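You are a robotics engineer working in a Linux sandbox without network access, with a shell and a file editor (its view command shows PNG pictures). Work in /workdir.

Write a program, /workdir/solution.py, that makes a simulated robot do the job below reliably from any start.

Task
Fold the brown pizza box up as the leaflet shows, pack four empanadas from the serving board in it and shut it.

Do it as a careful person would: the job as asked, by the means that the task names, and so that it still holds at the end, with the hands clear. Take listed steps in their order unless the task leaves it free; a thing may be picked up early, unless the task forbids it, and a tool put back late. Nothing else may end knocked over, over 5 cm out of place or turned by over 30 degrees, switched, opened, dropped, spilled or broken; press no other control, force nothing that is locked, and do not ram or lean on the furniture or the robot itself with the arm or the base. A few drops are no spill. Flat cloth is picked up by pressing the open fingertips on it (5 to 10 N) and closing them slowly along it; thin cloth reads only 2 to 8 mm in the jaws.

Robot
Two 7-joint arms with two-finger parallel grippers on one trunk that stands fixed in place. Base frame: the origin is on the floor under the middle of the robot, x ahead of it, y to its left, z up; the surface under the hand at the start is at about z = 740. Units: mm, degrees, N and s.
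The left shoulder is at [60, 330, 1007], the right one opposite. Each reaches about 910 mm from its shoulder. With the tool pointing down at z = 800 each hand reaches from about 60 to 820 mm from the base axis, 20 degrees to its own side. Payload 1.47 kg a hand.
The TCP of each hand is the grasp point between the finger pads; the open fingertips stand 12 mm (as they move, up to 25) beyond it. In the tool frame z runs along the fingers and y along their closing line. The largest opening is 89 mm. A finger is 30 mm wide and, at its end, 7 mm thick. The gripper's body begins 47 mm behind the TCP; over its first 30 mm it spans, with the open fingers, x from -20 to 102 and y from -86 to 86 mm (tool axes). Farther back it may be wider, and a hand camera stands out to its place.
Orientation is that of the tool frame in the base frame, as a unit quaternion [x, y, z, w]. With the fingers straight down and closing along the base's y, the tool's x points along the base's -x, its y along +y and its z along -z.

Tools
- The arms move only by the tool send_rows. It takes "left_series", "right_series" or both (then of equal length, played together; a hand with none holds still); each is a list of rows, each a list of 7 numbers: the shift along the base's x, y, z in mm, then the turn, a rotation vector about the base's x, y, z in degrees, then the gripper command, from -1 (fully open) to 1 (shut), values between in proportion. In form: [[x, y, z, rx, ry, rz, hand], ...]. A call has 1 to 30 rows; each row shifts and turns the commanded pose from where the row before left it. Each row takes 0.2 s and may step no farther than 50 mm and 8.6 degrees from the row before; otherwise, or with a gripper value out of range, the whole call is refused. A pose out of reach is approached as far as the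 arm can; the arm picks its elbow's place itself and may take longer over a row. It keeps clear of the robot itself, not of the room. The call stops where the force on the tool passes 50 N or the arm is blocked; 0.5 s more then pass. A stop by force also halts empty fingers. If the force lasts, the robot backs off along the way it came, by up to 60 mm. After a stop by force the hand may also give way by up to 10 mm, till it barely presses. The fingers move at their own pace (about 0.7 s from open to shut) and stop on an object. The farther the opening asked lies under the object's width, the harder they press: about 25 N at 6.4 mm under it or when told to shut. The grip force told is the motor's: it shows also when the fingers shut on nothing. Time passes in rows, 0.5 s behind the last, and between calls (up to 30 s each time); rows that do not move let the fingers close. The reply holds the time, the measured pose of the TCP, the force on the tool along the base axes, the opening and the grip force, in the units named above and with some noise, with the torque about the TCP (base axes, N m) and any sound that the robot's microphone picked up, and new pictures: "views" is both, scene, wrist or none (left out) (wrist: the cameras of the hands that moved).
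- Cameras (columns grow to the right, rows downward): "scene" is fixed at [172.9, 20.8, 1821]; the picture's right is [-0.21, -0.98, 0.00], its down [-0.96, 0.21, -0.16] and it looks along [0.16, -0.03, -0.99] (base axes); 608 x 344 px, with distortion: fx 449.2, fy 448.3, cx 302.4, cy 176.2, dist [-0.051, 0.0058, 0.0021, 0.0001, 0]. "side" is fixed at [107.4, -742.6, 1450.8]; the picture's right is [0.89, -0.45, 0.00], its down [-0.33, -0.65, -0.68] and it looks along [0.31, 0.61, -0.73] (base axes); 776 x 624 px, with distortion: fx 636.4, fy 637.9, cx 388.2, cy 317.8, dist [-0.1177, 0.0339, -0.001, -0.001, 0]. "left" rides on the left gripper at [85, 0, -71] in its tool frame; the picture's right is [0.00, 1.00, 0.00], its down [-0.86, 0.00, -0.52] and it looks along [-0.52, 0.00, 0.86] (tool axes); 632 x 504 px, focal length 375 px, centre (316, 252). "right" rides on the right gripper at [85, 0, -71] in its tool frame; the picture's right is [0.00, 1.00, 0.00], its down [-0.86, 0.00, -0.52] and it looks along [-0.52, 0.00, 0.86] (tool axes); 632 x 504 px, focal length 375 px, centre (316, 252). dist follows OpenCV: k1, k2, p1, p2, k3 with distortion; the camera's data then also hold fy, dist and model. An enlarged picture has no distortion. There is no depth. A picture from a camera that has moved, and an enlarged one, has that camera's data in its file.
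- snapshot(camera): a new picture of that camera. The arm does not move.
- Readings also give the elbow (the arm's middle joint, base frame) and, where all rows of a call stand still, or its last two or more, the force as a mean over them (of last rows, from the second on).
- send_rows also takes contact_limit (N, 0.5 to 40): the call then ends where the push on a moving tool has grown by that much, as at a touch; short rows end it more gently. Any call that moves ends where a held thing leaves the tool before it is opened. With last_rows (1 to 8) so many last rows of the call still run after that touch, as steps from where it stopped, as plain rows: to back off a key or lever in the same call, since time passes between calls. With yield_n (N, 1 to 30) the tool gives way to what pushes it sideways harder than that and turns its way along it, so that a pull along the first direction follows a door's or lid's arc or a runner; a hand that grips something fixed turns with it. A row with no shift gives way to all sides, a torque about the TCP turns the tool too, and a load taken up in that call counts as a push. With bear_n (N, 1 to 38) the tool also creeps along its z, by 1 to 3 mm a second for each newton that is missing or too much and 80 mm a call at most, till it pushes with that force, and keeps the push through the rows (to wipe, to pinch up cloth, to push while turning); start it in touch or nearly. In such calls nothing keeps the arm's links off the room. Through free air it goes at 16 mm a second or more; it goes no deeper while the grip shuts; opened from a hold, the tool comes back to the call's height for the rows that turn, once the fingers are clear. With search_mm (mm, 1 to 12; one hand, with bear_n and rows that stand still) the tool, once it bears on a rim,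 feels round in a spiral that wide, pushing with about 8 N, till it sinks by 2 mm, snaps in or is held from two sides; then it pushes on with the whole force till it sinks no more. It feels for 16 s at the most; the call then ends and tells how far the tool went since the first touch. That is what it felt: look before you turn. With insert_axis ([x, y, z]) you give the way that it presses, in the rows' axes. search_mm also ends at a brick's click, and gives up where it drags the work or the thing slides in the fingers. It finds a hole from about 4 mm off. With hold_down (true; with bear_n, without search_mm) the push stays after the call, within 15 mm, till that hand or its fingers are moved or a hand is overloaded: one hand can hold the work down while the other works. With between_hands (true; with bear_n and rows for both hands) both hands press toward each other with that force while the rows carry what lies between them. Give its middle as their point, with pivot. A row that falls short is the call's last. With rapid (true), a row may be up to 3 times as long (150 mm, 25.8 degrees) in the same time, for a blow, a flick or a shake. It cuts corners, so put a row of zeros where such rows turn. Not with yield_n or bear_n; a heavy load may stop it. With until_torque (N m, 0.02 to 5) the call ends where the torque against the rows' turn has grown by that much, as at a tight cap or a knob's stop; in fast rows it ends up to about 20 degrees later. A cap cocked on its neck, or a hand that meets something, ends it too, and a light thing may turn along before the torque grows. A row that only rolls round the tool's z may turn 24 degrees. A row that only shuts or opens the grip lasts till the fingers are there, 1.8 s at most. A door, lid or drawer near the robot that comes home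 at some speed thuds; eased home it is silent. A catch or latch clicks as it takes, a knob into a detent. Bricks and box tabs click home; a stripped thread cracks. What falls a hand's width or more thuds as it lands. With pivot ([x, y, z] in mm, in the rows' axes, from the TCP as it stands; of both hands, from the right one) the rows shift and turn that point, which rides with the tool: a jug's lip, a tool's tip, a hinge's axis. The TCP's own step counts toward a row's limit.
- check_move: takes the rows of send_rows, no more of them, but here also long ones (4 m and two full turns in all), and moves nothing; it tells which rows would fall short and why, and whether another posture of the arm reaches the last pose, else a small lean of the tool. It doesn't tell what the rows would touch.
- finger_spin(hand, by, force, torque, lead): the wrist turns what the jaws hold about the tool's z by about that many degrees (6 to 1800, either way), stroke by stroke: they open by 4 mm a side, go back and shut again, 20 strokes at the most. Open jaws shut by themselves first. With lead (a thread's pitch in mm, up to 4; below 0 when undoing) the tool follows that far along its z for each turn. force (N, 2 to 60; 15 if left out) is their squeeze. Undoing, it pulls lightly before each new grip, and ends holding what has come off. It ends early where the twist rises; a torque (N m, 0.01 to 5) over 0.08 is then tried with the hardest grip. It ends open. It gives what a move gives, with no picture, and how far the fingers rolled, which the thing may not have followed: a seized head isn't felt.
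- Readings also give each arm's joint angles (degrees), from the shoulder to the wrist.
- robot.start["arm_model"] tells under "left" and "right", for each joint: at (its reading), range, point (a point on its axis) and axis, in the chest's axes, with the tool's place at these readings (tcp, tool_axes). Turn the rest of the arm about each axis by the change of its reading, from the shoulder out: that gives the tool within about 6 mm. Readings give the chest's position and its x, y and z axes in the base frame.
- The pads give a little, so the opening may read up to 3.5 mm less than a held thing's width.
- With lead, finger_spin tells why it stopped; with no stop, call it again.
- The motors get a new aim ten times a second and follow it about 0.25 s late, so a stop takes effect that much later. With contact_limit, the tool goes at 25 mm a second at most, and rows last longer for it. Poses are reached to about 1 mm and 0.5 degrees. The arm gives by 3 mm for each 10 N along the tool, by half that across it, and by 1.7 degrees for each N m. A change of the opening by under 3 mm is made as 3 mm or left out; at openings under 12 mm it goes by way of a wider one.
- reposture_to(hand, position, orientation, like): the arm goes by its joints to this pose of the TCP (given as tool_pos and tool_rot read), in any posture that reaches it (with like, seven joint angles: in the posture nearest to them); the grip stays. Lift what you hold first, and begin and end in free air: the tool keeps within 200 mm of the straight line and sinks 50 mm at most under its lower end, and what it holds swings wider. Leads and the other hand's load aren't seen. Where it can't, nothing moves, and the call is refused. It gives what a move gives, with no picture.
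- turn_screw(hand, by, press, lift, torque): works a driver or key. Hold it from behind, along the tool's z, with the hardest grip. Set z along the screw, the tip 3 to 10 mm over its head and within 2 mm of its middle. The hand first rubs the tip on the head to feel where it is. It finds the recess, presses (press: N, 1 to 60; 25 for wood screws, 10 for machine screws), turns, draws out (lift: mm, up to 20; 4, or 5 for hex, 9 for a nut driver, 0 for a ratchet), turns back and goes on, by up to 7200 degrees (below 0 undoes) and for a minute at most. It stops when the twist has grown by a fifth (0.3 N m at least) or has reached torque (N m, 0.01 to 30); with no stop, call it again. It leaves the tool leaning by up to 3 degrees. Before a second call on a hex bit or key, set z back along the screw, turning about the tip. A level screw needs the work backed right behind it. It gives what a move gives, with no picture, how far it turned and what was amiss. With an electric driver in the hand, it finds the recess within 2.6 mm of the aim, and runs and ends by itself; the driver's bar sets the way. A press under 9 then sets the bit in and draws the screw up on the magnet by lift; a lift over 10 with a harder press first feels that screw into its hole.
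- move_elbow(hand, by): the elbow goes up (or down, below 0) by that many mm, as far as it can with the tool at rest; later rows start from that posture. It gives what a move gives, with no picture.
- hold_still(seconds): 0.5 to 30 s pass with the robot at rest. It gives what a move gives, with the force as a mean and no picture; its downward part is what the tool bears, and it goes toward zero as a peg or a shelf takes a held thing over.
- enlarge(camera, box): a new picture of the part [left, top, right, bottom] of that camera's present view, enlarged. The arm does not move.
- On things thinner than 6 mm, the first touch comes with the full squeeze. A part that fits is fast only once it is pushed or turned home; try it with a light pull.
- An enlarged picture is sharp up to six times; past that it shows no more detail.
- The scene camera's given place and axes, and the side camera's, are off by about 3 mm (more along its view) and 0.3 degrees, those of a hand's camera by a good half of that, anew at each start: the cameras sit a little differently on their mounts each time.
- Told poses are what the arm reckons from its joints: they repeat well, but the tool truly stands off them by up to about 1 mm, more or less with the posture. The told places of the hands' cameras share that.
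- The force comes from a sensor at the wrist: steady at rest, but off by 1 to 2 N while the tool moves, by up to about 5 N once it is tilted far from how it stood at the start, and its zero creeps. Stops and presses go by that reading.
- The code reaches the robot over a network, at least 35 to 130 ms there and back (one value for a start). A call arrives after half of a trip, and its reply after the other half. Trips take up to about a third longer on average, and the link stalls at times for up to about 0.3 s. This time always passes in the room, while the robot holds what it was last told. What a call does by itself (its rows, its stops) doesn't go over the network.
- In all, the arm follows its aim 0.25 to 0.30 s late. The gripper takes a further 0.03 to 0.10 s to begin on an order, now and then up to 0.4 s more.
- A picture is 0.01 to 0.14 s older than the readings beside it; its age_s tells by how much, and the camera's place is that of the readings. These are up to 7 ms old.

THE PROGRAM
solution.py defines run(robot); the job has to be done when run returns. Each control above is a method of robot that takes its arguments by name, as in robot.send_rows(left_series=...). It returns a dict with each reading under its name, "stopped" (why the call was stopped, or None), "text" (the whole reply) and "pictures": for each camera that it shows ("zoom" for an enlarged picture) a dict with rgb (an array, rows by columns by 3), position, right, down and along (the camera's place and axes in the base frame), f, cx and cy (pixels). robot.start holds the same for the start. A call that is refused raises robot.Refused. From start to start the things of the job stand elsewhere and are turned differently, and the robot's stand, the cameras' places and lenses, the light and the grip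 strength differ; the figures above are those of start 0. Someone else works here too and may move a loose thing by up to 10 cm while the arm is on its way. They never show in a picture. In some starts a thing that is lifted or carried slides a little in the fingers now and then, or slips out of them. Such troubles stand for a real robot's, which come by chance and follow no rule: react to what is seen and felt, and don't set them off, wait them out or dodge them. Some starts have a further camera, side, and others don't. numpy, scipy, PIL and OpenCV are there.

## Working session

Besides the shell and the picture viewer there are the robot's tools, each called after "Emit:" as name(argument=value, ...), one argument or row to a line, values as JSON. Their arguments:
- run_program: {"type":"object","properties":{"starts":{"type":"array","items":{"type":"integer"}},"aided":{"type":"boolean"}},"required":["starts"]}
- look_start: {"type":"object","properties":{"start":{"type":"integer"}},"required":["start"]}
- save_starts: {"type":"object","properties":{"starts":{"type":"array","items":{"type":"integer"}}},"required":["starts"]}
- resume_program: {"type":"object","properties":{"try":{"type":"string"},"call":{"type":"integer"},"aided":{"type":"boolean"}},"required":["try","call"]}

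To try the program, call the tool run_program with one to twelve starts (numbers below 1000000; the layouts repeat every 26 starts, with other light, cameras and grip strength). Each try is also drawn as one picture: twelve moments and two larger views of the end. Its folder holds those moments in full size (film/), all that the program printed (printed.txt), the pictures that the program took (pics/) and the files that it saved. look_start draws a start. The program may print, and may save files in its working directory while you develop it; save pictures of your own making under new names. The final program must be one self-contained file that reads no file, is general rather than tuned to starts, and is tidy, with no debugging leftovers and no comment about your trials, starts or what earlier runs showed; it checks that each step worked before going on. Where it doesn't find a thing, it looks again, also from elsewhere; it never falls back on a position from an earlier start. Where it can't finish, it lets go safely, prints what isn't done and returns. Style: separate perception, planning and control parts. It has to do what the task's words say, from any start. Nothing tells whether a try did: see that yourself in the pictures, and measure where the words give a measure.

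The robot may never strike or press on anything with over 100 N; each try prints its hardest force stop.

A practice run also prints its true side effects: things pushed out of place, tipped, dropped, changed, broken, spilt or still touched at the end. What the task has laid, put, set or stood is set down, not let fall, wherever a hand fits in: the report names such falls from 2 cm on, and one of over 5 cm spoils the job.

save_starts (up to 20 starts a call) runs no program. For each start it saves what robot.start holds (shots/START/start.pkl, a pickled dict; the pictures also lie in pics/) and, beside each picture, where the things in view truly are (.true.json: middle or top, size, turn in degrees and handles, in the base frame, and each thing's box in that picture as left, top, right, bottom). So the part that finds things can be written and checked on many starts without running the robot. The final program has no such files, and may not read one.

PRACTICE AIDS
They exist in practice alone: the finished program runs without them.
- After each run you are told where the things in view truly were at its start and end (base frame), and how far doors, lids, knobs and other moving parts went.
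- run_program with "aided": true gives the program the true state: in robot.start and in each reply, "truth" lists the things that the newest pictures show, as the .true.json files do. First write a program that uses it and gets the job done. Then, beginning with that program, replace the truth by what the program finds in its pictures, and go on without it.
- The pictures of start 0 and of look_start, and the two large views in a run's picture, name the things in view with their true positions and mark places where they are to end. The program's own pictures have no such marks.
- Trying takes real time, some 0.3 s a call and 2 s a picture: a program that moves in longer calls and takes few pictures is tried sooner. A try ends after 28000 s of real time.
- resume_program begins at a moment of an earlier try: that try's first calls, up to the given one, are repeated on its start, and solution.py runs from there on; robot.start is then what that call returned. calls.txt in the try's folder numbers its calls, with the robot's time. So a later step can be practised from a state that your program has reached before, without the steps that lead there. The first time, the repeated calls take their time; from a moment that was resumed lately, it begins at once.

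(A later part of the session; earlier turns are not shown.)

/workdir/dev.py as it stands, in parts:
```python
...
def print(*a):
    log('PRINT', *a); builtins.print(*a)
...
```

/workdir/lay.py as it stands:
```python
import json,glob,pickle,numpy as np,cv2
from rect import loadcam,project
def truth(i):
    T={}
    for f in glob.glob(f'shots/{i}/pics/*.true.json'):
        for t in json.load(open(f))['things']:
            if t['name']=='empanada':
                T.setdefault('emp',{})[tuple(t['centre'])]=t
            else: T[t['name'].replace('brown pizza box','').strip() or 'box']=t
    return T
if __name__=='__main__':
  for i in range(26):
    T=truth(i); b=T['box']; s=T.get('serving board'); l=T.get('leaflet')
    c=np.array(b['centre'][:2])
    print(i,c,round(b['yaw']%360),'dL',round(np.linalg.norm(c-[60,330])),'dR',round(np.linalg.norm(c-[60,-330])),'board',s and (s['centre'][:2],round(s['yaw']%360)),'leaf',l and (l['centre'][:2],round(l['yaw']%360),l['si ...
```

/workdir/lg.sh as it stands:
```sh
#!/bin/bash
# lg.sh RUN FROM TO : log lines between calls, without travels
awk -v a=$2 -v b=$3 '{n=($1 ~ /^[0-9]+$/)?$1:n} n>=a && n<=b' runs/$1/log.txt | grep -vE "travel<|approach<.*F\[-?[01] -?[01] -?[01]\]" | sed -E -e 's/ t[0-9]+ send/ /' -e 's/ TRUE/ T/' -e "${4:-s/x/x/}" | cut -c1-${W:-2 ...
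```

```bash
cd /workdir; ./lg.sh 038_start4 236 430 | grep -v "look box.*xx" | cut -c1-190
```

```text
236 *13 raise_back_wall |r [2 215 279] F[1 0 -0] o40.0 nbe=84 fbe=83 bw=31 
  239 survey box(389.3 -230.4 185.1) nbe=86 fbe=86 bw=28 lid=19 T(390.0 -230.0 185.0) || nbe=84 fbe=83 bw=31
STEP folding the lid's far wing call 240 wall 1295
243 *4 fold_wing |r [-138 260 172] F[1 0 -0] o40.0 fbe=83 
  244 look box(388.5 -228.1 185.2) nbe=86 fbe=86 bw=28 lid=19 T(390.0 -230.0 185.0) || nbe=84 fbe=83 bw=31
246 *5 fold_wing |r [-147 206 113] F[1 0 -0] o40.0 
247 *4 fold_wing |r [-147 206 113] F[-0 -1 -0] o2.8 
248 *14 fold_wing |r [-110 185 133] F[-3 0 -1] o3.2 fw=105 flap=-2 bw=32 
249 *7 fold_wing |r [-133 188 131] F[1 -0 -0] o2.8 fw=58 bw=31 
250 *8 fold_wing |r [-133 241 188] F[0 -0 -0] o24.8 nbe=84 fbe=83 
251 *9 fold_wing |r [-165 237 158] F[1 0 -0] o30.8 fw=52 
  252 look box(386.8 -227.7 184.6) nbe=86 fbe=86 fw=53 bw=28 lid=20 T(390.0 -231.0 185.0) || nbe=84 fw=52 bw=31
254 *4 fold_wing |r [-166 194 113] F[1 0 -0] o30.8 
255 *12 fold_wing |r [-108 192 114] F[-3 -1 -0] o29.6 fw=134 lid=16 
256 *4 fold_wing |r [-107 198 109] F[-1 1 1] o6.4 fw=172 lid=17 
257 *21 fold_wing |r [-67 292 221] F[1 -0 -0] o32.0 nbe=84 bw=30 
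  260 survey box(389.0 -231.8 184.6) nbe=86 fbe=86 fw=92 bw=27 lid=19 T(390.0 -231.0 185.0) || nbe=84 fbe=83 bw=30
STEP folding the lid's near wing call 261 wall 1360
264 *4 fold_wing |r [137 264 168] F[1 0 -0] o40.0 fbe=83 
  265 look box(389.3 -229.8 184.5) nbe=86 fbe=86 fw=92 bw=28 lid=18 T(390.0 -231.0 185.0) || nbe=84 fbe=83 bw=30
267 *5 fold_wing |r [147 209 111] F[0 -0 -0] o40.0 
268 *4 fold_wing |r [146 209 111] F[3 -0 -0] o2.8 
269 *14 fold_wing |r [108 188 132] F[0 1 -0] o3.2 nw=104 
270 *7 fold_wing |r [133 191 129] F[-2 1 1] o2.8 nbe=84 nw=58 bw=29 
271 *8 fold_wing |r [133 245 185] F[1 -0 -0] o24.4 fbe=83 
272 *17 fold_wing |r [165 240 156] F[1 0 -0] o30.4 nw=54 
  273 look box(390.7 -230.9 184.6) nbe=86 fbe=86 nw=53 fw=91 bw=29 lid=17 T(390.0 -232.0 185.0) || nbe=84 nw=54 bw=29
275 *4 fold_wing |r [165 196 110] F[1 -0 -0] o30.4 
276 *12 fold_wing |r [107 196 113] F[5 0 0] o30.8 nw=126 
277 *4 fold_wing |r [107 201 107] F[-0 2 1] o6.0 nw=172 bw=30 
278 *21 fold_wing |r [67 301 216] F[0 -0 -0] o32.4 nbe=84 bw=29 
  281 survey box(392.6 -233.3 185.7) nbe=86 fbe=85 nw=88 fw=92 bw=26 lid=19 T(392.0 -233.0 186.0) || nbe=84 fbe=83 bw=29
STEP folding the lid's flap call 282 wall 1446
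  285 look box(390.4 -231.1 185.7) nbe=86 fbe=85 nw=87 fw=92 bw=25 lid=20 T(392.0 -233.0 186.0) || nbe=84 bw=29
287 *9 fold_flap |r [-0 246 140] F[1 0 0] o40.0 lid=16 
288 *5 fold_flap |r [-0 246 141] F[-0 0 -0] o2.8 bw=28 lid=15 
289 *14 fold_flap |r [0 260 89] F[4 0 1] o3.2 flap=100 bw=12 lid=13 
290 *7 fold_flap |r [-0 232 145] F[1 2 2] o2.8 flap=57 bw=26 lid=18 
291 *10 fold_flap |r [-0 212 237] F[1 0 0] o39.6 nbe=84 flap=49 bw=27 
  294 survey box(391.4 -234.0 185.6) nbe=86 fbe=85 nw=87 fw=92 flap=50 bw=22 lid=21 T(392.0 -233.0 186.0) || nbe=84 fbe=83 bw=27
STEP packing four empanadas call 295 wall 1495
296 *7 release<unhold<place |l [1 -26 126] F[1 0 -1] o88.8 
  300 survey box(391.3 -232.1 185.6) nbe=86 fbe=85 nw=87 fw=92 flap=50 bw=22 lid=21 T(392.0 -232.0 186.0) || nbe=84 fbe=83 nw=89 fw=93 flap=49 bw=27 lid=17
  SLIDE to 380.0 -200.0 188.0
  304 look box(392.2 -233.4 185.3) nbe=85 fbe=85 nw=88 fw=92 flap=50 bw=23 lid=20 T(392.0 -232.0 186.0) || nbe=84 fbe=83 bw=27
308 *17 slide<place |l [27 -112 25] F[0 1 -0] o9.6 bw=26 
309 *9 slide<place |l [15 -79 155] F[0 0 -0] o29.6 
  314 survey box(379.0 -198.7 188.0) nbe=86 fbe=86 nw=87 fw=92 flap=49 bw=22 lid=21 T(380.0 -198.0 188.0) || nbe=84 fbe=83 nw=89 fw=93 flap=49 bw=26 lid=16
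318 *2 carry<pack |l [-7 -289 60] F[1 1 -0] o61.6 
319 *9 carry<pack |l [-8 -289 18] F[0 1 -0] o61.6 
320 *4 grip_gently<carry<pack |l [-8 -289 15] F[1 0 -0] o46.0 
321 *2 grip_gently<carry<pack |l [-8 -289 16] F[0 1 -0] o50.0 
322 *4 grip_gently<carry<pack |l [-8 -289 15] F[0 0 0] o44.4 g3.8 
323 *5 carry<pack |l [-7 -289 71] F[0 0 -1] o44.4 g3.7 
324 *10 carry<pack |l [-54 -24 72] F[0 0 -1] o44.4 g3.5 nbe=84 fbe=83 bw=26 
  325 look box(378.2 -200.2 187.8) nbe=86 fbe=86 nw=87 fw=92 flap=49 bw=22 lid=21 T(380.0 -198.0 188.0) || nbe=84 fbe=83 bw=26
327 *8 carry<pack |l [-54 -23 6] F[0 1 -1] o44.4 g4.0 
328 *10 carry<pack |l [-54 -24 133] F[1 1 -0] o54.4 fw=93 
  333 survey box(379.0 -198.7 188.0) nbe=86 fbe=86 nw=87 fw=92 flap=49 bw=22 lid=21 T(380.0 -198.0 188.0) || nbe=84 fbe=83 nw=89 fw=93 flap=49 bw=26 lid=16
337 *2 carry<pack |l [-81 -308 59] F[0 0 -0] o61.6 
338 *9 carry<pack |l [-81 -308 18] F[0 0 -0] o61.6 
339 *4 grip_gently<carry<pack |l [-81 -308 15] F[0 0 -0] o46.0 
340 *2 grip_gently<carry<pack |l [-81 -308 16] F[0 0 -0] o50.0 
341 *4 grip_gently<carry<pack |l [-81 -308 15] F[0 0 0] o44.4 g3.5 
342 *5 carry<pack |l [-81 -308 72] F[1 1 -1] o44.4 g3.4 fw=93 
343 *12 carry<pack |l [54 -24 72] F[0 1 -1] o44.4 g3.5 nbe=84 fbe=83 bw=26 
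  344 look box(379.3 -200.2 187.8) nbe=86 fbe=86 nw=88 fw=92 flap=49 bw=25 lid=19 T(380.0 -198.0 188.0) || nbe=84 fbe=83 bw=26
346 *8 carry<pack |l [55 -24 6] F[0 1 -0] o44.4 g4.1 
347 *10 carry<pack |l [54 -25 133] F[1 1 -0] o54.4 nw=89 
  352 survey box(379.0 -198.6 188.1) nbe=86 fbe=86 nw=88 fw=92 flap=49 bw=23 lid=20 T(380.0 -198.0 188.0) || nbe=84 fbe=83 nw=89 fw=93 flap=49 bw=26 lid=16
356 *2 carry<pack |l [-158 -307 61] F[1 0 0] o62.0 
357 *9 carry<pack |l [-158 -308 19] F[0 1 0] o62.0 
358 *4 grip_gently<carry<pack |l [-158 -308 16] F[0 0 0] o46.0 
359 *2 grip_gently<carry<pack |l [-158 -308 16] F[0 0 0] o49.2 
360 *4 grip_gently<carry<pack |l [-158 -308 16] F[0 0 1] o44.8 g3.8 
361 *5 carry<pack |l [-158 -308 71] F[1 0 -1] o44.8 g3.1 
362 *14 carry<pack |l [-54 38 73] F[1 1 -1] o44.8 g3.5 nbe=84 fbe=83 bw=26 
  363 look box(377.9 -200.2 187.7) nbe=84 fbe=86 nw=88 fw=92 flap=49 bw=25 lid=20 T(380.0 -198.0 188.0) || nbe=84 fbe=83 fw=93 bw=26 lid=16
365 *8 carry<pack |l [-54 38 8] F[1 0 -1] o44.8 g3.7 
366 *10 carry<pack |l [-54 37 134] F[1 0 -0] o54.0 
  371 survey box(379.0 -198.6 188.0) nbe=84 fbe=86 nw=87 fw=91 flap=55 bw=24 lid=18 T(380.0 -198.0 188.0) || nbe=84 fbe=83 nw=89 fw=93 flap=49 bw=26 lid=16
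375 *2 carry<pack |l [-233 -320 59] F[0 1 0] o62.0 
376 *9 carry<pack |l [-232 -320 19] F[1 1 -0] o62.0 
377 *4 grip_gently<carry<pack |l [-232 -320 16] F[1 0 -0] o46.0 
378 *2 grip_gently<carry<pack |l [-232 -320 16] F[1 1 -0] o49.2 
379 *4 grip_gently<carry<pack |l [-232 -320 15] F[1 1 -1] o44.4 g3.0 STOP stopped in row 4 (left hand): the held thing left the tool; the commanded pose is now the measured one
380 *1 grip_gently<carry<pack |l [-233 -320 16] F[0 0 -1] o44.4 g2.5 
381 *2 grip_gently<carry<pack |l [-233 -320 16] F[0 0 0] o47.2 
382 *4 grip_gently<carry<pack |l [-233 -320 16] F[0 0 -0] o43.6 g2.1 STOP stopped in row 4 (left hand): the held thing left the tool; the commanded pose is now the measured one
383 *1 grip_gently<carry<pack |l [-233 -320 16] F[0 0 -0] o43.6 g2.0 
384 *2 grip_gently<carry<pack |l [-233 -320 16] F[0 0 -0] o46.4 
385 *4 grip_gently<carry<pack |l [-233 -320 16] F[-0 0 0] o43.2 g3.2 
386 *5 carry<pack |l [-233 -320 72] F[1 0 -1] o43.2 g3.5 
387 *16 carry<pack |l [53 38 72] F[0 0 -1] o43.2 g3.7 nbe=84 fbe=83 bw=26 
  388 look box(377.8 -200.0 188.4) nbe=84 fbe=86 nw=86 fw=91 flap=55 bw=25 lid=18 T(380.0 -198.0 188.0) || nbe=84 fbe=83 nw=89 bw=26 lid=16
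390 *8 carry<pack |l [53 39 7] F[0 1 0] o43.2 g3.1 
391 *10 carry<pack |l [54 38 133] F[1 1 -0] o54.4 
  396 survey box(378.6 -199.1 188.0) nbe=84 fbe=86 nw=87 fw=91 flap=55 bw=24 lid=17 T(380.0 -198.0 188.0) || nbe=84 fbe=83 nw=89 fw=93 flap=49 bw=26 lid=16
  401 survey box(378.7 -199.1 188.0) nbe=84 fbe=86 nw=87 fw=91 flap=55 bw=24 lid=17 T(380.0 -198.0 188.0) || nbe=84 fbe=83 nw=89 fw=93 flap=49 bw=26 lid=16
STEP shutting the box call 402 wall 1752
  407 look box(378.8 -197.2 188.1) nbe=84 fbe=86 nw=87 fw=91 flap=51 bw=26 lid=17 T(380.0 -198.0 188.0) || nw=89 fw=93 flap=49 lid=16
409 *5 shut |r [25 261 97] F[1 0 -0] o0.0 nbe=84 bw=26 
410 *2 shut |r [25 246 98] F[0 0 0] o0.0 
411 *20 shut |r [26 41 133] F[-0 1 1] o0.0 nbe=89 fbe=89 bw=87 lid=37 
412 *5 shut |r [25 30 97] F[-0 1 2] o0.0 nbe=90 bw=90 lid=52 
413 *5 shut |r [25 29 73] F[0 -0 2] o0.0 fbe=90 lid=68 
414 *3 shut |l [-25 -125 79] F[1 0 0] o0.0 
415 *10 shut |l [-25 -81 56] F[-1 -4 0] o0.0 flap=97 
416 *5 shut |l [-25 -81 53] F[0 -4 -0] o0.0 |r [24 28 65] F[2 4 6] o0.0 flap=102 bw=89 lid=77 
417 *5 shut |l [-24 -84 55] F[1 -0 0] o0.0 |r [25 25 57] F[-1 1 3] o0.0 nbe=89 flap=91 bw=88 lid=87 
418 *10 shut |l [-25 -55 90] F[0 0 0] o0.0 flap=90 bw=87 lid=88 
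419 *11 shut |l [-25 -55 54] F[0 -0 2] o0.0 nbe=90 flap=87 lid=93 
420 *11 shut |l [-25 -164 176] F[0 0 -0] o0.0 |r [26 149 191] F[0 0 0] o0.0 fbe=90 
  426 survey box(380.0 -199.8 187.6) nbe=84 fbe=83 nw=87 fw=91 flap=88 bw=90 lid=92 || nbe=90 fbe=90 fw=92 bw=87 lid=93
PRINT The box is packed and shut.
```

```bash
cd /workdir; for s in 0 7 15; do echo == $s; grep -E "fold_front" runs/038_start$s/log.txt | grep -v -E "lift_edge|travel" | head -24 | sed -E 's/ t[0-9]+ send/ /' | cut -c1-150; done
```

```text
== 0
184 *5 fold_front |l [-0 -113 83] F[-0 -3 1] o0.0 front=66 top=23 inner=9 
185 *17 fold_front |l [-0 -202 132] F[1 0 -0] o0.0 fs=82 front=30 top=11 inner=3 
186 *12 fold_front |l [15 -187 151] F[0 0 0] o0.0 
189 *14 fold_front |l [15 -91 92] F[-0 -2 0] o0.0 nfe=88 ffe=88 front=80 top=19 inner=6 bw=2 
190 *20 fold_front |l [15 -42 59] F[0 -4 8] o0.0 ns=83 nfe=134 ffe=120 front=94 top=64 inner=13 
191 *5 fold_front |l [14 -65 61] F[0 2 6] o51.1 g1.6 nfe=103 ffe=108 front=91 top=63 inner=11 
192 *6 fold_front |l [14 -64 43] F[1 -2 11] o39.6 g4.8 ns=91 nfe=100 ffe=104 top=89 inner=14 
193 *6 fold_front |l [14 -73 22] F[0 -3 10] o21.1 g7.0 nfe=92 ffe=92 top=98 inner=57 
194 *15 lock_front<fold_front |l [14 -74 8] F[-2 -2 4] o20.4 ns=89 nfe=90 ffe=90 front=89 top=82 inner=84 
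195 *3 lock_front<fold_front |l [14 -78 8] F[-2 -2 3] o11.1 g14.6 front=90 top=70 inner=108 
196 *13 lock_front<fold_front |l [16 -78 61] F[0 0 -0] o0.0 inner=109 
197 *9 lock_front<fold_front |l [15 -77 53] F[3 -7 18] o0.0 top=69 
198 *3 lock_front<fold_front |l [15 -78 71] F[0 0 -0] o0.0 ns=88 top=70 inner=108 
199 *6 fold_front |l [15 -70 23] F[0 0 -0] o38.1 
200 *15 lock_front<fold_front |l [15 -79 5] F[1 -9 1] o9.2 inner=110 
201 *3 lock_front<fold_front |l [15 -79 6] F[-1 -1 0] o9.2 
202 *13 lock_front<fold_front |l [15 -78 61] F[0 0 0] o0.0 top=74 inner=105 
203 *9 lock_front<fold_front |l [15 -76 52] F[2 -5 15] o0.0 ns=89 nfe=91 ffe=91 front=91 top=80 inner=99 heard: click, click 
204 *3 lock_front<fold_front |l [16 -78 71] F[0 0 -0] o0.0 nfe=90 ffe=90 front=90 inner=98 
205 *2 fold_front |l [15 -79 151] F[1 -0 -0] o0.0 
== 7
198 *6 fold_front |l [0 -111 83] F[-0 -2 1] o0.0 nfe=87 ffe=86 front=73 top=10 inner=8 
199 *17 fold_front |l [0 -201 131] F[0 -0 0] o0.0 fs=81 nfe=86 front=34 top=2 
200 *12 fold_front |l [15 -187 150] F[0 -0 0] o0.0 
203 *15 fold_front |l [15 -90 91] F[0 -2 1] o0.0 ns=83 nfe=89 ffe=89 front=86 top=7 inner=5 bw=2 
204 *20 fold_front |l [15 -41 58] F[0 -2 6] o0.0 ns=70 nfe=148 ffe=147 front=104 top=51 inner=12 
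205 *5 fold_front |l [15 -64 60] F[-0 1 5] o51.7 g1.2 ns=68 nfe=131 ffe=131 front=101 top=49 inner=10 
206 *6 fold_front |l [15 -64 40] F[0 -0 5] o42.9 ns=71 nfe=116 ffe=116 front=97 top=44 inner=7 
207 *6 fold_front |l [14 -66 33] F[1 -4 5] o29.3 ns=67 nfe=143 ffe=143 front=104 inner=5 STOP stopped in row 6 (left hand): the held thing left the to
208 *4 fold_front |l [14 -65 32] F[1 -3 4] o29.3 ns=65 front=105 STOP stopped in row 4 (left hand): the held thing left the tool; the commanded pose i
209 *4 fold_front |l [14 -64 31] F[2 2 21] o29.3 nfe=148 ffe=147 front=107 top=45 
210 *15 lock_front<fold_front |l [13 -65 22] F[2 -1 25] o36.9 g14.1 ns=62 nfe=146 ffe=146 front=106 top=56 inner=9 
211 *3 lock_front<fold_front |l [13 -73 18] F[2 -5 21] o33.4 ns=66 nfe=151 ffe=151 front=92 top=77 inner=10 
212 *3 lock_front<fold_front |l [13 -74 18] F[0 1 16] o33.4 nfe=152 front=90 top=80 inner=9 
213 *3 lock_front<fold_front |l [13 -79 15] F[1 -1 16] o33.4 g14.6 ns=67 nfe=154 ffe=153 front=83 top=90 
214 *13 lock_front<fold_front |l [15 -77 58] F[1 -2 0] o33.4 g14.8 ns=69 nfe=102 ffe=103 front=82 top=63 inner=3 bw=7 
215 *9 lock_front<fold_front |l [15 -77 42] F[0 -2 1] o33.4 ns=71 nfe=112 ffe=114 front=89 top=61 
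216 *3 lock_front<fold_front |l [15 -77 69] F[1 -2 0] o33.4 g14.1 nfe=97 ffe=98 front=85 top=51 bw=8 
217 *6 fold_front |l [13 -61 39] F[1 -1 24] o44.5 ns=89 nfe=141 ffe=143 front=70 top=96 inner=12 
218 *15 lock_front<fold_front |l [13 -69 18] F[-1 2 8] o70.7 g5.3 nfe=96 ffe=102 front=66 top=98 inner=9 
219 *3 lock_front<fold_front |l [14 -73 18] F[-0 1 8] o70.7 g5.0 ns=90 nfe=91 ffe=98 front=62 top=99 
220 *3 lock_front<fold_front |l [14 -76 18] F[-0 2 8] o69.9 g4.9 nfe=88 ffe=94 front=59 top=101 
221 *3 lock_front<fold_front |l [14 -80 19] F[-1 3 10] o69.2 g3.7 ffe=91 front=55 top=102 
222 *13 lock_front<fold_front |l [15 -77 60] F[0 -0 3] o22.4 ns=87 nfe=87 ffe=87 front=69 top=76 inner=3 STOP stopped in row 9 (left hand): the held t
223 *4 lock_front<fold_front |l [15 -78 61] F[-0 -1 3] o0.0 nfe=88 front=72 top=79 
== 15
166 *6 fold_front |l [1 -112 82] F[-0 -2 1] o0.0 nfe=87 ffe=86 front=73 top=9 inner=8 
167 *17 fold_front |l [1 -202 131] F[0 -0 -0] o0.0 fs=82 nfe=86 front=34 
168 *12 fold_front |l [16 -186 150] F[0 0 -0] o0.0 
171 *15 fold_front |l [16 -90 91] F[0 -2 1] o0.0 nfe=89 ffe=89 front=87 top=6 inner=5 bw=2 
172 *20 fold_front |l [15 -41 58] F[1 -2 5] o0.0 ns=70 nfe=149 ffe=148 front=104 top=51 inner=12 
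173 *5 fold_front |l [15 -65 60] F[0 1 5] o51.2 ns=68 nfe=130 ffe=130 front=101 top=48 inner=9 
174 *6 fold_front |l [16 -63 41] F[0 -0 6] o43.2 ns=71 nfe=118 ffe=119 front=97 top=46 inner=8 
175 *6 fold_front |l [14 -66 31] F[1 1 18] o29.6 ns=68 nfe=148 ffe=147 front=105 top=47 inner=5 
176 *15 lock_front<fold_front |l [14 -67 21] F[1 -1 19] o36.8 g11.0 ns=64 nfe=147 front=103 top=60 inner=9 
177 *3 lock_front<fold_front |l [14 -69 20] F[1 1 17] o36.0 g8.8 ns=65 front=99 top=66 
178 *3 lock_front<fold_front |l [14 -74 18] F[-0 2 13] o33.6 g11.6 ns=66 nfe=150 ffe=150 front=90 top=79 
179 *3 lock_front<fold_front |l [14 -77 17] F[-0 2 12] o33.6 g11.4 nfe=151 ffe=151 front=86 top=84 
180 *13 lock_front<fold_front |l [16 -81 40] F[-1 -1 1] o33.6 g12.2 ns=68 nfe=102 ffe=103 front=83 top=58 inner=4 STOP stopped in row 8 (left hand): t
181 *6 lock_front<fold_front |l [15 -78 60] F[1 -1 0] o33.6 g12.0 nfe=92 ffe=93 front=82 top=45 inner=2 bw=5 
182 *9 lock_front<fold_front |l [15 -78 45] F[0 -1 3] o33.6 g12.1 ns=70 nfe=100 ffe=101 front=88 top=46 
183 *3 lock_front<fold_front |l [15 -78 71] F[0 -1 0] o34.0 g10.8 nfe=86 ffe=85 front=74 top=44 STOP stopped in row 3 (left hand): the held thing left
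184 *1 lock_front<fold_front |l [15 -78 70] F[1 -1 0] o34.0 g10.7 ffe=84 front=75 
185 *6 fold_front |l [14 -59 38] F[2 4 20] o42.8 g11.0 ns=91 nfe=105 ffe=114 front=84 top=94 inner=7 
186 *15 lock_front<fold_front |l [14 -68 19] F[1 4 9] o70.0 g2.8 nfe=89 ffe=89 front=77 top=96 inner=8 
187 *3 lock_front<fold_front |l [14 -71 19] F[0 4 9] o69.6 g2.8 ns=90 front=74 top=97 
188 *3 lock_front<fold_front |l [14 -77 19] F[0 2 9] o70.4 g1.7 nfe=88 ffe=88 front=67 top=98 
189 *3 lock_front<fold_front |l [14 -81 19] F[0 2 9] o70.0 g2.6 front=63 top=100 
190 *13 lock_front<fold_front |l [15 -78 60] F[0 -0 2] o22.0 ns=87 front=73 top=69 inner=3 STOP stopped in row 9 (left hand): the held thing left the 
191 *4 lock_front<fold_front |l [15 -78 61] F[0 0 2] o0.0 front=75 top=75 
```

```bash
cd /workdir; for s in 0 7; do echo == $s; awk '/STEP raising/{p=1} p' runs/038_start$s/log.txt | grep -v -E "lift_edge|travel|approach|hold<" | sed -E -e 's/ t[0-9]+ send/ /' -e 's/nbe=[0-9]+ ?//g' -e 's/fbe=[0-9]+ ?//g' | cut -c1-150 | head -52; done
```

```text
== 0
STEP raising the back wall call 208 wall 821
  214 survey box(363.9 -124.7 199.7) TRUE(363.0 -125.0 200.0) || 
  216 look box(363.7 -124.5 199.8) TRUE(363.0 -125.0 200.0) || 
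  223 look box(364.6 -122.3 199.6) TRUE(363.0 -125.0 200.0) || 
227 *12 raise_back_wall |r [-0 345 170] F[0 -0 0] o0.0 
  229 look box(364.4 -123.0 199.6) lid=7 TRUE(363.0 -125.0 200.0) || 
231 *17 raise_back_wall |r [-0 337 28] F[0 -0 0] o30.0 
232 *4 raise_back_wall |r [-1 298 23] F[0 -0 0] o30.0 lid=7 
233 *10 raise_back_wall |r [-0 285 68] F[3 -1 0] o3.0 flap=8 bw=3 lid=19 
234 *23 raise_back_wall |r [0 51 216] F[1 3 -8] o3.3 flap=-14 bw=85 lid=17 
235 *10 raise_back_wall |r [-1 158 202] F[2 -1 -2] o3.3 flap=2 bw=57 lid=16 
236 *13 raise_back_wall |r [-1 216 278] F[0 -0 0] o40.3 bw=31 
  239 survey box(364.9 -124.0 199.9) bw=29 lid=17 TRUE(364.0 -125.0 200.0) || bw=31
STEP folding the lid's far wing call 240 wall 947
243 *4 fold_wing |r [-137 261 168] F[0 -0 0] o40.3 
  244 look box(363.4 -122.8 199.8) bw=30 lid=16 TRUE(364.0 -125.0 200.0) || bw=31
246 *5 fold_wing |r [-147 207 113] F[0 -0 0] o40.3 
247 *4 fold_wing |r [-147 206 112] F[-2 -1 0] o3.0 bw=32 
248 *14 fold_wing |r [-109 185 132] F[-1 -2 -1] o3.3 fw=104 bw=33 
249 *7 fold_wing |r [-133 188 130] F[2 -2 0] o3.0 fw=58 
250 *8 fold_wing |r [-133 243 187] F[0 -0 0] o24.4 
251 *9 fold_wing |r [-164 238 156] F[0 -0 0] o30.3 fw=52 
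  252 look box(363.0 -123.4 199.8) fw=52 bw=32 lid=13 TRUE(364.0 -126.0 200.0) || fw=52 bw=33
254 *4 fold_wing |r [-165 193 114] F[1 -0 0] o30.3 
255 *12 fold_wing |r [-111 196 118] F[-9 3 3] o30.7 fw=94 bw=28 
256 *4 fold_wing |r [-109 199 111] F[-5 1 2] o0.0 
257 *21 fold_wing |r [-68 296 219] F[0 -0 0] o31.4 bw=29 
  260 survey box(358.2 -128.8 195.1) fw=51 bw=27 lid=17 TRUE(357.0 -130.0 195.0) || bw=29
PRINT Trouble with folding the lid's far wing: the pictures don't show it done
262 *7 release<let_go |l [-4 -23 74] F[1 -0 -0] o88.4 STOP stopped in row 6 (left hand): the held thing left the tool; the commanded pose is now the m
263 *2 release<let_go |l [-5 -26 136] F[1 0 0] o88.4 
264 *11 let_go |l [-3 -39 274] F[1 -0 -0] o88.4 lid=15 
  268 survey box(358.0 -128.1 195.1) fw=52 bw=27 lid=17 TRUE(357.0 -129.0 195.0) || fw=52 bw=29 lid=15
  SLIDE to 350.0 -130.0 200.0
  272 look box(358.3 -128.5 195.3) fw=52 bw=27 lid=18 TRUE(357.0 -129.0 195.0) || bw=29
276 *15 slide<place |l [30 -78 25] F[0 1 0] o9.6 
277 *9 slide<place |l [15 -79 156] F[1 -0 -0] o29.6 
  282 survey box(349.3 -130.2 199.5) fw=52 bw=27 lid=17 TRUE(348.0 -131.0 200.0) || fw=52 bw=29 lid=14
  285 look box(349.1 -130.4 199.6) fw=54 bw=28 lid=16 TRUE(348.0 -131.0 200.0) || bw=29
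293 *4 fold_wing |r [-137 268 161] F[0 -1 1] o40.3 
  294 look box(347.9 -129.0 199.3) fw=53 bw=28 lid=15 TRUE(348.0 -131.0 200.0) || bw=29
296 *8 fold_wing |r [-134 252 179] F[0 -1 0] o26.3 
297 *9 fold_wing |r [-165 246 149] F[1 -0 0] o32.6 fw=52 
  298 look box(347.6 -129.0 199.5) fw=52 bw=28 lid=15 TRUE(348.0 -131.0 200.0) || fw=52 bw=29
300 *4 fold_wing |r [-164 200 106] F[0 -0 0] o32.6 
301 *12 fold_wing |r [-110 203 110] F[-9 3 3] o29.6 fw=94 bw=26 
302 *4 fold_wing |r [-108 205 104] F[-4 1 2] o0.0 fw=93 bw=24 
303 *21 fold_wing |r [-67 308 208] F[0 -0 0] o32.6 bw=26 
  306 survey box(343.2 -134.2 194.7) fw=52 bw=24 lid=16 TRUE(342.0 -135.0 195.0) || bw=26
PRINT Trouble with folding the lid's far wing: the pictures don't show it done
308 *7 release<let_go |l [-5 -24 74] F[1 0 -0] o88.8 STOP stopped in row 6 (left hand): the held thing left the tool; the commanded pose is now the me
309 *2 release<let_go |l [-5 -25 136] F[0 0 0] o88.8 
== 7
STEP raising the back wall call 237 wall 1162
  243 survey box(382.9 -198.4 188.4) TRUE(384.0 -199.0 188.0) || 
  245 look box(382.8 -198.7 188.2) TRUE(384.0 -199.0 188.0) || 
  252 look box(382.7 -197.3 188.5) TRUE(384.0 -199.0 188.0) || 
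258 *12 raise_back_wall |r [-0 345 170] F[0 -0 1] o0.0 
  260 look box(382.7 -197.9 188.5) lid=8 TRUE(384.0 -199.0 188.0) || 
262 *17 raise_back_wall |r [1 336 29] F[-0 0 2] o30.8 
263 *4 raise_back_wall |r [0 298 24] F[-0 0 2] o30.8 lid=7 
264 *10 raise_back_wall |r [0 286 68] F[1 -1 2] o2.7 flap=8 bw=3 lid=19 
265 *23 raise_back_wall |r [0 51 215] F[-4 3 -6] o3.0 flap=-14 bw=85 lid=18 
266 *10 raise_back_wall |r [1 158 202] F[3 -0 2] o3.0 bw=54 lid=20 
267 *13 raise_back_wall |r [1 216 279] F[0 0 2] o39.5 bw=31 
  270 survey box(383.4 -199.6 188.3) bw=29 lid=18 TRUE(384.0 -201.0 188.0) || bw=31
STEP folding the lid's far wing call 271 wall 1279
274 *4 fold_wing |r [-137 258 173] F[0 0 2] o39.9 
  275 look box(381.6 -197.0 188.3) bw=30 lid=17 TRUE(384.0 -201.0 188.0) || bw=31
277 *5 fold_wing |r [-146 205 114] F[-0 0 2] o39.9 
278 *4 fold_wing |r [-147 205 113] F[-1 0 2] o2.7 bw=32 
279 *14 fold_wing |r [-111 185 134] F[-4 1 2] o2.7 fw=106 flap=-5 bw=37 
280 *7 fold_wing |r [-132 188 132] F[1 2 4] o2.7 fw=58 bw=36 
281 *8 fold_wing |r [-132 241 190] F[-0 0 2] o24.7 fw=52 bw=33 
282 *9 fold_wing |r [-164 236 160] F[-0 0 2] o30.8 
  283 look box(380.7 -198.0 188.3) fw=52 bw=31 lid=14 TRUE(384.0 -202.0 188.0) || fw=52 bw=33
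285 *4 fold_wing |r [-164 195 112] F[-0 0 3] o30.8 
286 *13 fold_wing |r [-110 197 115] F[-9 4 5] o29.3 fw=95 bw=28 
287 *4 fold_wing |r [-108 201 109] F[-6 2 4] o0.0 bw=26 
288 *21 fold_wing |r [-66 300 216] F[-0 -0 2] o31.9 
  291 survey box(376.1 -203.7 182.9) fw=52 bw=25 lid=18 TRUE(377.0 -205.0 183.0) || bw=26
PRINT Trouble with folding the lid's far wing: the pictures don't show it done
293 *7 release<let_go |l [-5 -25 72] F[-0 -1 0] o88.9 STOP stopped in row 6 (left hand): the held thing left the tool; the commanded pose is now the m
294 *2 release<let_go |l [-4 -27 136] F[-0 -1 0] o88.9 
295 *11 let_go |l [-4 -41 274] F[-0 -0 0] o88.9 lid=16 
  299 survey box(376.4 -202.4 182.9) fw=52 bw=24 lid=18 TRUE(377.0 -203.0 183.0) || fw=52 bw=26 lid=16
  SLIDE to 360.0 -210.0 188.0
  303 look box(376.6 -203.4 182.8) fw=52 bw=25 lid=19 TRUE(377.0 -203.0 183.0) || bw=26
307 *16 slide<place |l [39 -72 25] F[-0 -1 1] o9.5 
308 *9 slide<place |l [15 -79 155] F[-0 -0 0] o29.6 
  313 survey box(359.7 -208.0 188.2) fw=52 bw=25 lid=18 TRUE(360.0 -209.0 188.0) || fw=52 bw=26 lid=16
  316 look box(359.7 -208.0 188.2) fw=52 bw=25 lid=18 TRUE(360.0 -209.0 188.0) || bw=26
PRINT Trouble with folding the lid's far wing: the box isn't as expected
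318 *11 let_go |l [0 -37 333] F[-0 -0 0] o88.5 lid=16 
  322 survey box(359.7 -208.0 188.2) fw=52 bw=25 lid=17 TRUE(360.0 -209.0 188.0) || fw=52 bw=26 lid=16
  325 look box(359.7 -208.0 188.2) fw=52 bw=25 lid=17 TRUE(360.0 -209.0 188.0) || bw=26
PRINT Trouble with folding the lid's far wing: the box isn't as expected
327 *11 let_go |l [0 -36 334] F[-0 -0 0] o88.5 lid=16 
  331 survey box(359.6 -207.9 188.2) fw=52 bw=25 lid=17 TRUE(360.0 -209.0 188.0) || fw=52 bw=26 lid=16
  334 look box(359.6 -207.9 188.2) fw=52 bw=25 lid=17 TRUE(360.0 -209.0 188.0) || bw=26
PRINT Trouble with folding the lid's far wing: the box isn't as expected
336 *11 let_go |l [0 -37 334] F[-0 -0 0] o88.5 lid=16 
PRINT Not done: folding the lid's far wing; folding the lid's near wing; folding the lid's flap; packing four empanadas; shutting the box
```

```bash
cd /workdir; tail -22 runs/038_start24/log.txt | grep -v travel | cut -c1-200; cat t6.py; cat off.py
```

```text
PRINT Trouble with folding the back ears in: the box isn't as expected
130 t254 send*11 let_go |l [-0 -143 147] F[-0 0 -1] o14.0 
131 t257 send*11 let_go |r [0 200 332] F[0 -0 -0] o14.0 fbe=-38 
  137 survey box(527.9 -125.8 178.3) ns=82 fs=83 nfe=-37 ffe=-37 nbe=-32 fbe=-38 TRUE(527.0 -127.0 178.0) || 
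  SLIDE to 290.0 30.0 172.0
  140 look box(526.7 -125.7 178.3) ns=83 fs=83 nfe=-38 ffe=-37 nbe=-32 fbe=-38 TRUE(527.0 -127.0 178.0) || ns=81 fs=83 nfe=-37 ffe=-36 fbe=-38
141 t271 send*4 approach<slide<place |l [-0 -135 74] F[-0 0 -1] o0.0 
142 t274 send*14 approach<slide<place |l [-0 -135 8] F[-0 0 -0] o0.0 
  145 look box(526.7 -125.7 178.3) ns=83 fs=83 nfe=-38 ffe=-37 nbe=-32 fbe=-38 TRUE(527.0 -127.0 178.0) || ns=81 fs=83 nfe=-37 ffe=-36
PRINT Trouble with folding the back ears in: the box isn't as expected
146 t280 send*11 let_go |l [-1 -143 147] F[-0 0 -1] o14.3 
147 t284 send*11 let_go |r [1 200 332] F[-0 -0 -0] o14.0 fbe=-38 
148 t287 send*11 let_go |l [-1 -152 287] F[-1 0 -0] o28.4 
PRINT Not done: folding the back ears in; folding the front ears in; folding and locking the front wall; raising the back wall; folding the lid's far wing; folding the lid's near wing; folding the lid
from off import *
ims=[]
for a in sys.argv[1:]:
    run,n=a.split(':'); l=[l for l in looks(run) if l[0]==int(n)][0]
    for f in l[4]:
        h=f[:-4].split('_')[-1]; v=load(f,l[3].get(h),l[5].get(h,0)); b=Box(l[2]); fit=track_box([v],b,())
        print(f,'sup %.2f'%fit.support(),{k:(int(fit.agreeing[k]),int(fit.against[k])) for k in PANELS if fit.against[k]>2},np.round(v.tint,2))
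        c=np.zeros_like(v.picture['rgb']); c[v.table]=(40,60,200); c[v.card]=(200,150,80); c[v.wood]=(200,0,0); c[v.paper]=255; c[v.pastry>0.5]=(255,255,0)
        ims+=[overlay(v,b),c]
sheet(ims,2 if len(ims)<=4 else 4,w=None if len(ims)<=4 else 400)
import sys,pickle,glob,json,re
exec(''.join(open(f).read() for f in sorted(glob.glob('src/p*.py'))))
from PIL import Image
def pics(run):
    d=glob.glob('runs/%s*'%run)[0] if '_' not in run else 'runs/'+run
    return d,[f for f in sorted(glob.glob(d+'/pics/*.png')) if not f.split('/')[-1].startswith('000')]
def load(f,mount=None,off=0):
    j=json.load(open(f[:-4]+'.json')); p={k:(np.array(v) if isinstance(v,list) else v) for k,v in j.items()}; p['rgb']=np.array(Image.open(f).convert('RGB'))
    p['position']=p['position']-off
    return View(f[:-4].split('_')[-1],p,mount)
def overlay(v,box):
    im=v.picture['rgb'].copy(); P=v.project(box.faces(CORNER_PANEL,CORNERS))[1]
    for i in range(len(PANELS)): cv2.polylines(im,[np.round(P[CORNER_PANEL==i]*8).astype(np.int32)],True,(0,255,0),1,cv2.LINE_AA,3)
    return im
def sheet(ims,cols,out='my/m.png',w=None):
    if w: ims=[cv2.resize(i,(w,int(w*504/632)),interpolation=cv2.INTER_AREA) for i in ims]
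    ims=ims+[ims[0]*0]*(-len(ims)%cols); Image.fromarray(np.vstack([np.hstack(ims[i:i+cols]) for i in range(0,len(ims),cols)])).save(out)
def looks(run):
    """(call, tag, values, mounts, [picture files])"""
    d,F=pics(run); calls=[l.split() for l in open(d+'/calls.txt')]; snaps=[int(c[0]) for c in calls if c[-1]=='snapshot']; at=dict(zip(snaps[len(snaps)-len(F):],F))
    return [(n,tag,val,m,[at[k] for k in ((n-1,n) if tag=='survey' else (n,)) if k in at],*o) for n,tag,val,m,*o in pickle.load(open(d+'/fits.pkl','rb'))]
```

```bash
cd /workdir; python3 t6.py 038_start24:145 038_start7:316; grep -E "SLIDE|survey" runs/038_start24/log.txt | cut -c1-110
```

```text
runs/038_start24/pics/177_right.png sup 0.97 {'inner wall': (21, 5)} [-0.27  0.22]
runs/038_start7/pics/363_left.png sup 0.64 {'flap': (0, 55)} [-0.22  0.2 ]
1 t6 repo travel<survey |l [470 174 1173] F[-0 -0 -0] o88.8 
2 t12 repo travel<survey |r [470 -333 1173] F[0 0 0] o88.8 
  4 survey box(567.2 -193.2 155.9)  TRUE(564.0 -193.0 156.0) || 
  SLIDE to 520.0 -130.0 180.0
18 t41 send*1 travel<survey<place |l [27 -151 141] F[-0 0 -1] o88.8 
19 t43 repo travel<survey<place |l [20 -304 433] F[0 0 -0] o88.8 
20 t44 send*1 travel<survey<place |r [-9 183 145] F[-0 0 -0] o88.8 
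21 t46 repo travel<survey<place |r [21 203 434] F[0 -0 -0] o88.8 
  23 survey box(525.0 -124.9 178.2)  TRUE(524.0 -125.0 178.0) || 
59 t119 repo travel<survey |l [34 -296 433] F[0 0 -0] o88.8 
60 t122 send*1 travel<survey |r [-171 9 162] F[0 0 -0] o88.8 
61 t124 repo travel<survey |r [16 210 433] F[0 -1 -0] o88.8 
  63 survey box(525.0 -125.0 177.7) fs=83 ffe=-37 fbe=-38 TRUE(525.0 -126.0 178.0) || 
84 t172 repo travel<survey |l [40 -298 433] F[0 1 -0] o88.8 
85 t174 send*1 travel<survey |r [170 11 162] F[-0 -0 0] o88.8 
86 t179 repo travel<survey |r [18 209 432] F[-0 -1 0] o88.8 
  88 survey box(527.6 -125.9 178.2) ns=82 fs=83 nfe=-38 ffe=-37 nbe=-35 fbe=-38 TRUE(527.0 -127.0 178.0) || 
101 t207 repo travel<survey |l [36 -302 434] F[0 0 -1] o88.8 
102 t208 send*1 travel<survey |r [177 90 302] F[-0 -0 -0] o88.8 
103 t211 repo travel<survey |r [22 204 433] F[-0 -1 0] o88.8 
  105 survey box(527.9 -125.8 178.3) ns=82 fs=83 nfe=-37 ffe=-37 nbe=-37 fbe=-38 TRUE(527.0 -127.0 178.0) || 
  SLIDE to 290.0 30.0 172.0
116 t232 send*1 travel<survey |l [-1 -144 161] F[-1 0 -0] o88.8 
117 t234 repo travel<survey |l [36 -299 434] F[-0 0 -0] o88.8 nbe=-37 
118 t236 send*1 travel<survey |r [0 200 345] F[-0 -0 0] o88.8 
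119 t237 repo travel<survey |r [21 207 433] F[0 -1 0] o88.8 
  121 survey box(527.9 -125.5 178.3) ns=82 fs=83 nfe=-36 ffe=-37 nbe=-35 fbe=-38 TRUE(527.0 -127.0 178.0) || 
  SLIDE to 290.0 30.0 172.0
132 t259 send*1 travel<survey |l [-0 -144 159] F[-1 0 -1] o88.3 
133 t261 repo travel<survey |l [36 -299 433] F[-0 0 -1] o88.3 nbe=-37 
134 t262 send*1 travel<survey |r [0 200 344] F[0 -0 0] o88.3 
135 t263 repo travel<survey |r [21 209 433] F[-0 -1 0] o88.3 
  137 survey box(527.9 -125.8 178.3) ns=82 fs=83 nfe=-37 ffe=-37 nbe=-32 fbe=-38 TRUE(527.0 -127.0 178.0) || 
  SLIDE to 290.0 30.0 172.0
```

View /workdir/my/m.png

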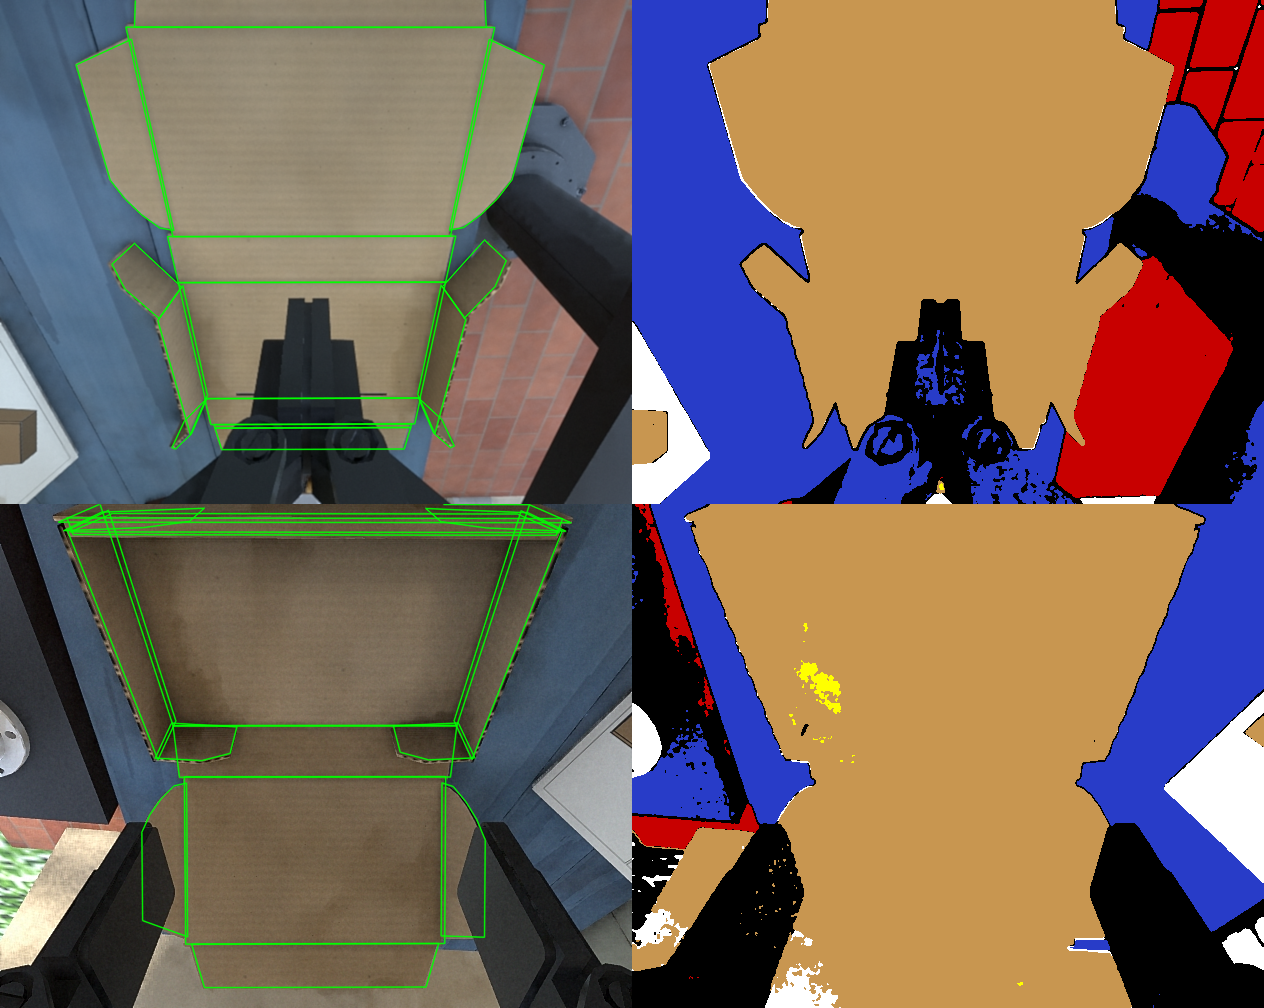

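```bash
cd /workdir; ./lg.sh 038_start24 88 116 | cut -c1-170; ls runs/038_start24/pics | tail -22 | tr '\n' ' '; grep -n snapshot runs/038_start24/calls.txt | tail -12; cat t7.py; python3 -c "
import json
from lay import truth
print(truth(24))" | cut -c1-900
```

```text
  88 survey box(527.6 -125.9 178.2) ns=82 fs=83 nfe=-38 ffe=-37 nbe=-35 fbe=-38 T(527.0 -127.0 178.0) || 
STEP folding the back ears in call 88 wall 271
  90 look box(527.2 -129.2 178.4) ns=80 fs=83 nfe=-36 ffe=-35 nbe=-35 fbe=-39 T(527.0 -127.0 178.0) || ns=81 fs=83 nfe=-37 ffe=-36 nbe=-37 fbe=-38
93 *9 hold<fold_ears |l [-1 -60 6] F[0 1 15] o89.1 g1.2 
94 *7 hold<fold_ears |l [-1 -60 6] F[6 -6 29] o89.1 g1.4 
  97 look box(527.2 -129.2 178.4) ns=80 fs=83 nfe=-36 ffe=-35 nbe=-35 fbe=-39 T(527.0 -127.0 178.0) || ns=81 fs=83 nfe=-37 ffe=-36 nbe=-37 fbe=-38
PRINT Trouble with folding the back ears in: the box isn't as expected
98 *11 let_go |r [178 90 289] F[-0 -0 -0] o13.5 
99 *7 release<let_go |l [-2 -58 130] F[-1 0 -0] o88.8 
100 *11 let_go |l [-1 -73 268] F[-1 -0 -1] o88.8 
  105 survey box(527.9 -125.8 178.3) ns=82 fs=83 nfe=-37 ffe=-37 nbe=-37 fbe=-38 T(527.0 -127.0 178.0) || 
  SLIDE to 290.0 30.0 172.0
  108 look box(527.3 -126.2 178.2) ns=82 fs=83 nfe=-38 ffe=-37 nbe=-37 fbe=-38 T(527.0 -127.0 178.0) || ns=81 fs=83 nfe=-37 ffe=-36 fbe=-38
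  113 look box(527.3 -126.2 178.2) ns=82 fs=83 nfe=-38 ffe=-37 nbe=-37 fbe=-38 T(527.0 -127.0 178.0) || ns=81 fs=83 nfe=-37 ffe=-36
PRINT Trouble with folding the back ears in: the box isn't as expected
114 *11 let_go |l [-1 -143 149] F[-1 0 -1] o14.0 
115 *11 let_go |r [0 200 332] F[-0 -0 0] o14.0 fbe=-38 
131_right.json 131_right.png 135_left.json 135_left.png 141_right.json 141_right.png 149_left.json 149_left.png 150_right.json 150_right.png 153_left.json 153_left.png 159_right.json 159_right.png 167_left.json 167_left.png 168_right.json 168_right.png 171_left.json 171_left.png 177_right.json 177_right.png 104:104 211.1 s snapshot
105:105 211.2 s snapshot
108:108 216.9 s snapshot
113:113 224.6 s snapshot
120:120 236.9 s snapshot
121:121 237.0 s snapshot
124:124 242.7 s snapshot
129:129 250.8 s snapshot
136:136 263.3 s snapshot
137:137 263.4 s snapshot
140:140 269.1 s snapshot
145:145 277.3 s snapshot
from off import *
from lay import truth
ims=[]
for run in sys.argv[1:]:
    i=int(run.split('start')[1])%26; T=truth(i); L=[l for l in looks(run) if l[1]=='survey' and len(l[4])==2]; l=L[min(2,len(L)-1)]
    vs=[load(f,l[3].get(f[:-4].split('_')[-1]),l[5].get(f[:-4].split('_')[-1],0)) for f in l[4]]; b=Box(l[2])
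    for v in vs:
        out=[]
        for e in find_empanadas(v,752):
            t=min(T['emp'].values(),key=lambda t:np.linalg.norm(np.array(t['centre'][:2])-e.foot[:2]))
            out.append('(%.0f %.0f %.0f s%.2f)'%(*(e.foot[:2]-t['centre'][:2]),wrap(e.yaw-t['yaw']),e.score))
        print(run,v.camera,*out)
    r=Room(vs,b); g=table_grid(4); m=np.zeros(g.shape,np.uint8); m[r.inset>0]=(40,60,200); m[r.gap<=0]=(200,0,0); m[r.leaflet_clearance(g)<0]=255
    P=((b.place(RIM_PANEL,RIM)[:,:2]-[160,-760])/4).astype(int); m[P[:,0],P[:,1]]=(0,255,0)
    ims+=[vs[0].picture['rgb'],vs[1].picture['rgb'],cv2.copyMakeBorder(cv2.resize(m[::-1,::-1],(632,343)),80,81,0,0,0)]
sheet(ims,3,w=420)
{'box': {'name': 'brown pizza box', 'centre': [564.0, -193.0, 741.0], 'size': [243.0, 163.0, 3.0], 'yaw': 156.0, 'tilt': 0, 'foot_top_z': [740.0, 743.0]}, 'emp': {(513.0, 140.0, 766.0): {'name': 'empanada', 'centre': [513.0, 140.0, 766.0], 'size': [104.0, 46.0, 27.0], 'yaw': -64.0, 'tilt': 0, 'foot_top_z': [752.0, 779.0], 'box': [27, 0, 149, 84]}, (580.0, 177.0, 766.0): {'name': 'empanada', 'centre': [580.0, 177.0, 766.0], 'size': [104.0, 46.0, 27.0], 'yaw': -73.0, 'tilt': 0, 'foot_top_z': [752.0, 779.0], 'box': [97, 91, 217, 163]}, (653.0, 199.0, 766.0): {'name': 'empanada', 'centre': [653.0, 199.0, 766.0], 'size': [104.0, 46.0, 27.0], 'yaw': -66.0, 'tilt': 0, 'foot_top_z': [752.0, 779.0], 'box': [146, 173, 248, 238]}, (722.0, 232.0, 766.0): {'name': 'empanada', 'centre': [722.0, 232.0, 766.0], 'size': [104.0, 46.0, 27.0], 'yaw': -71.0, 'tilt': 0, 'foot_top_z': [752.0, 779.0], 'box': [1
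```

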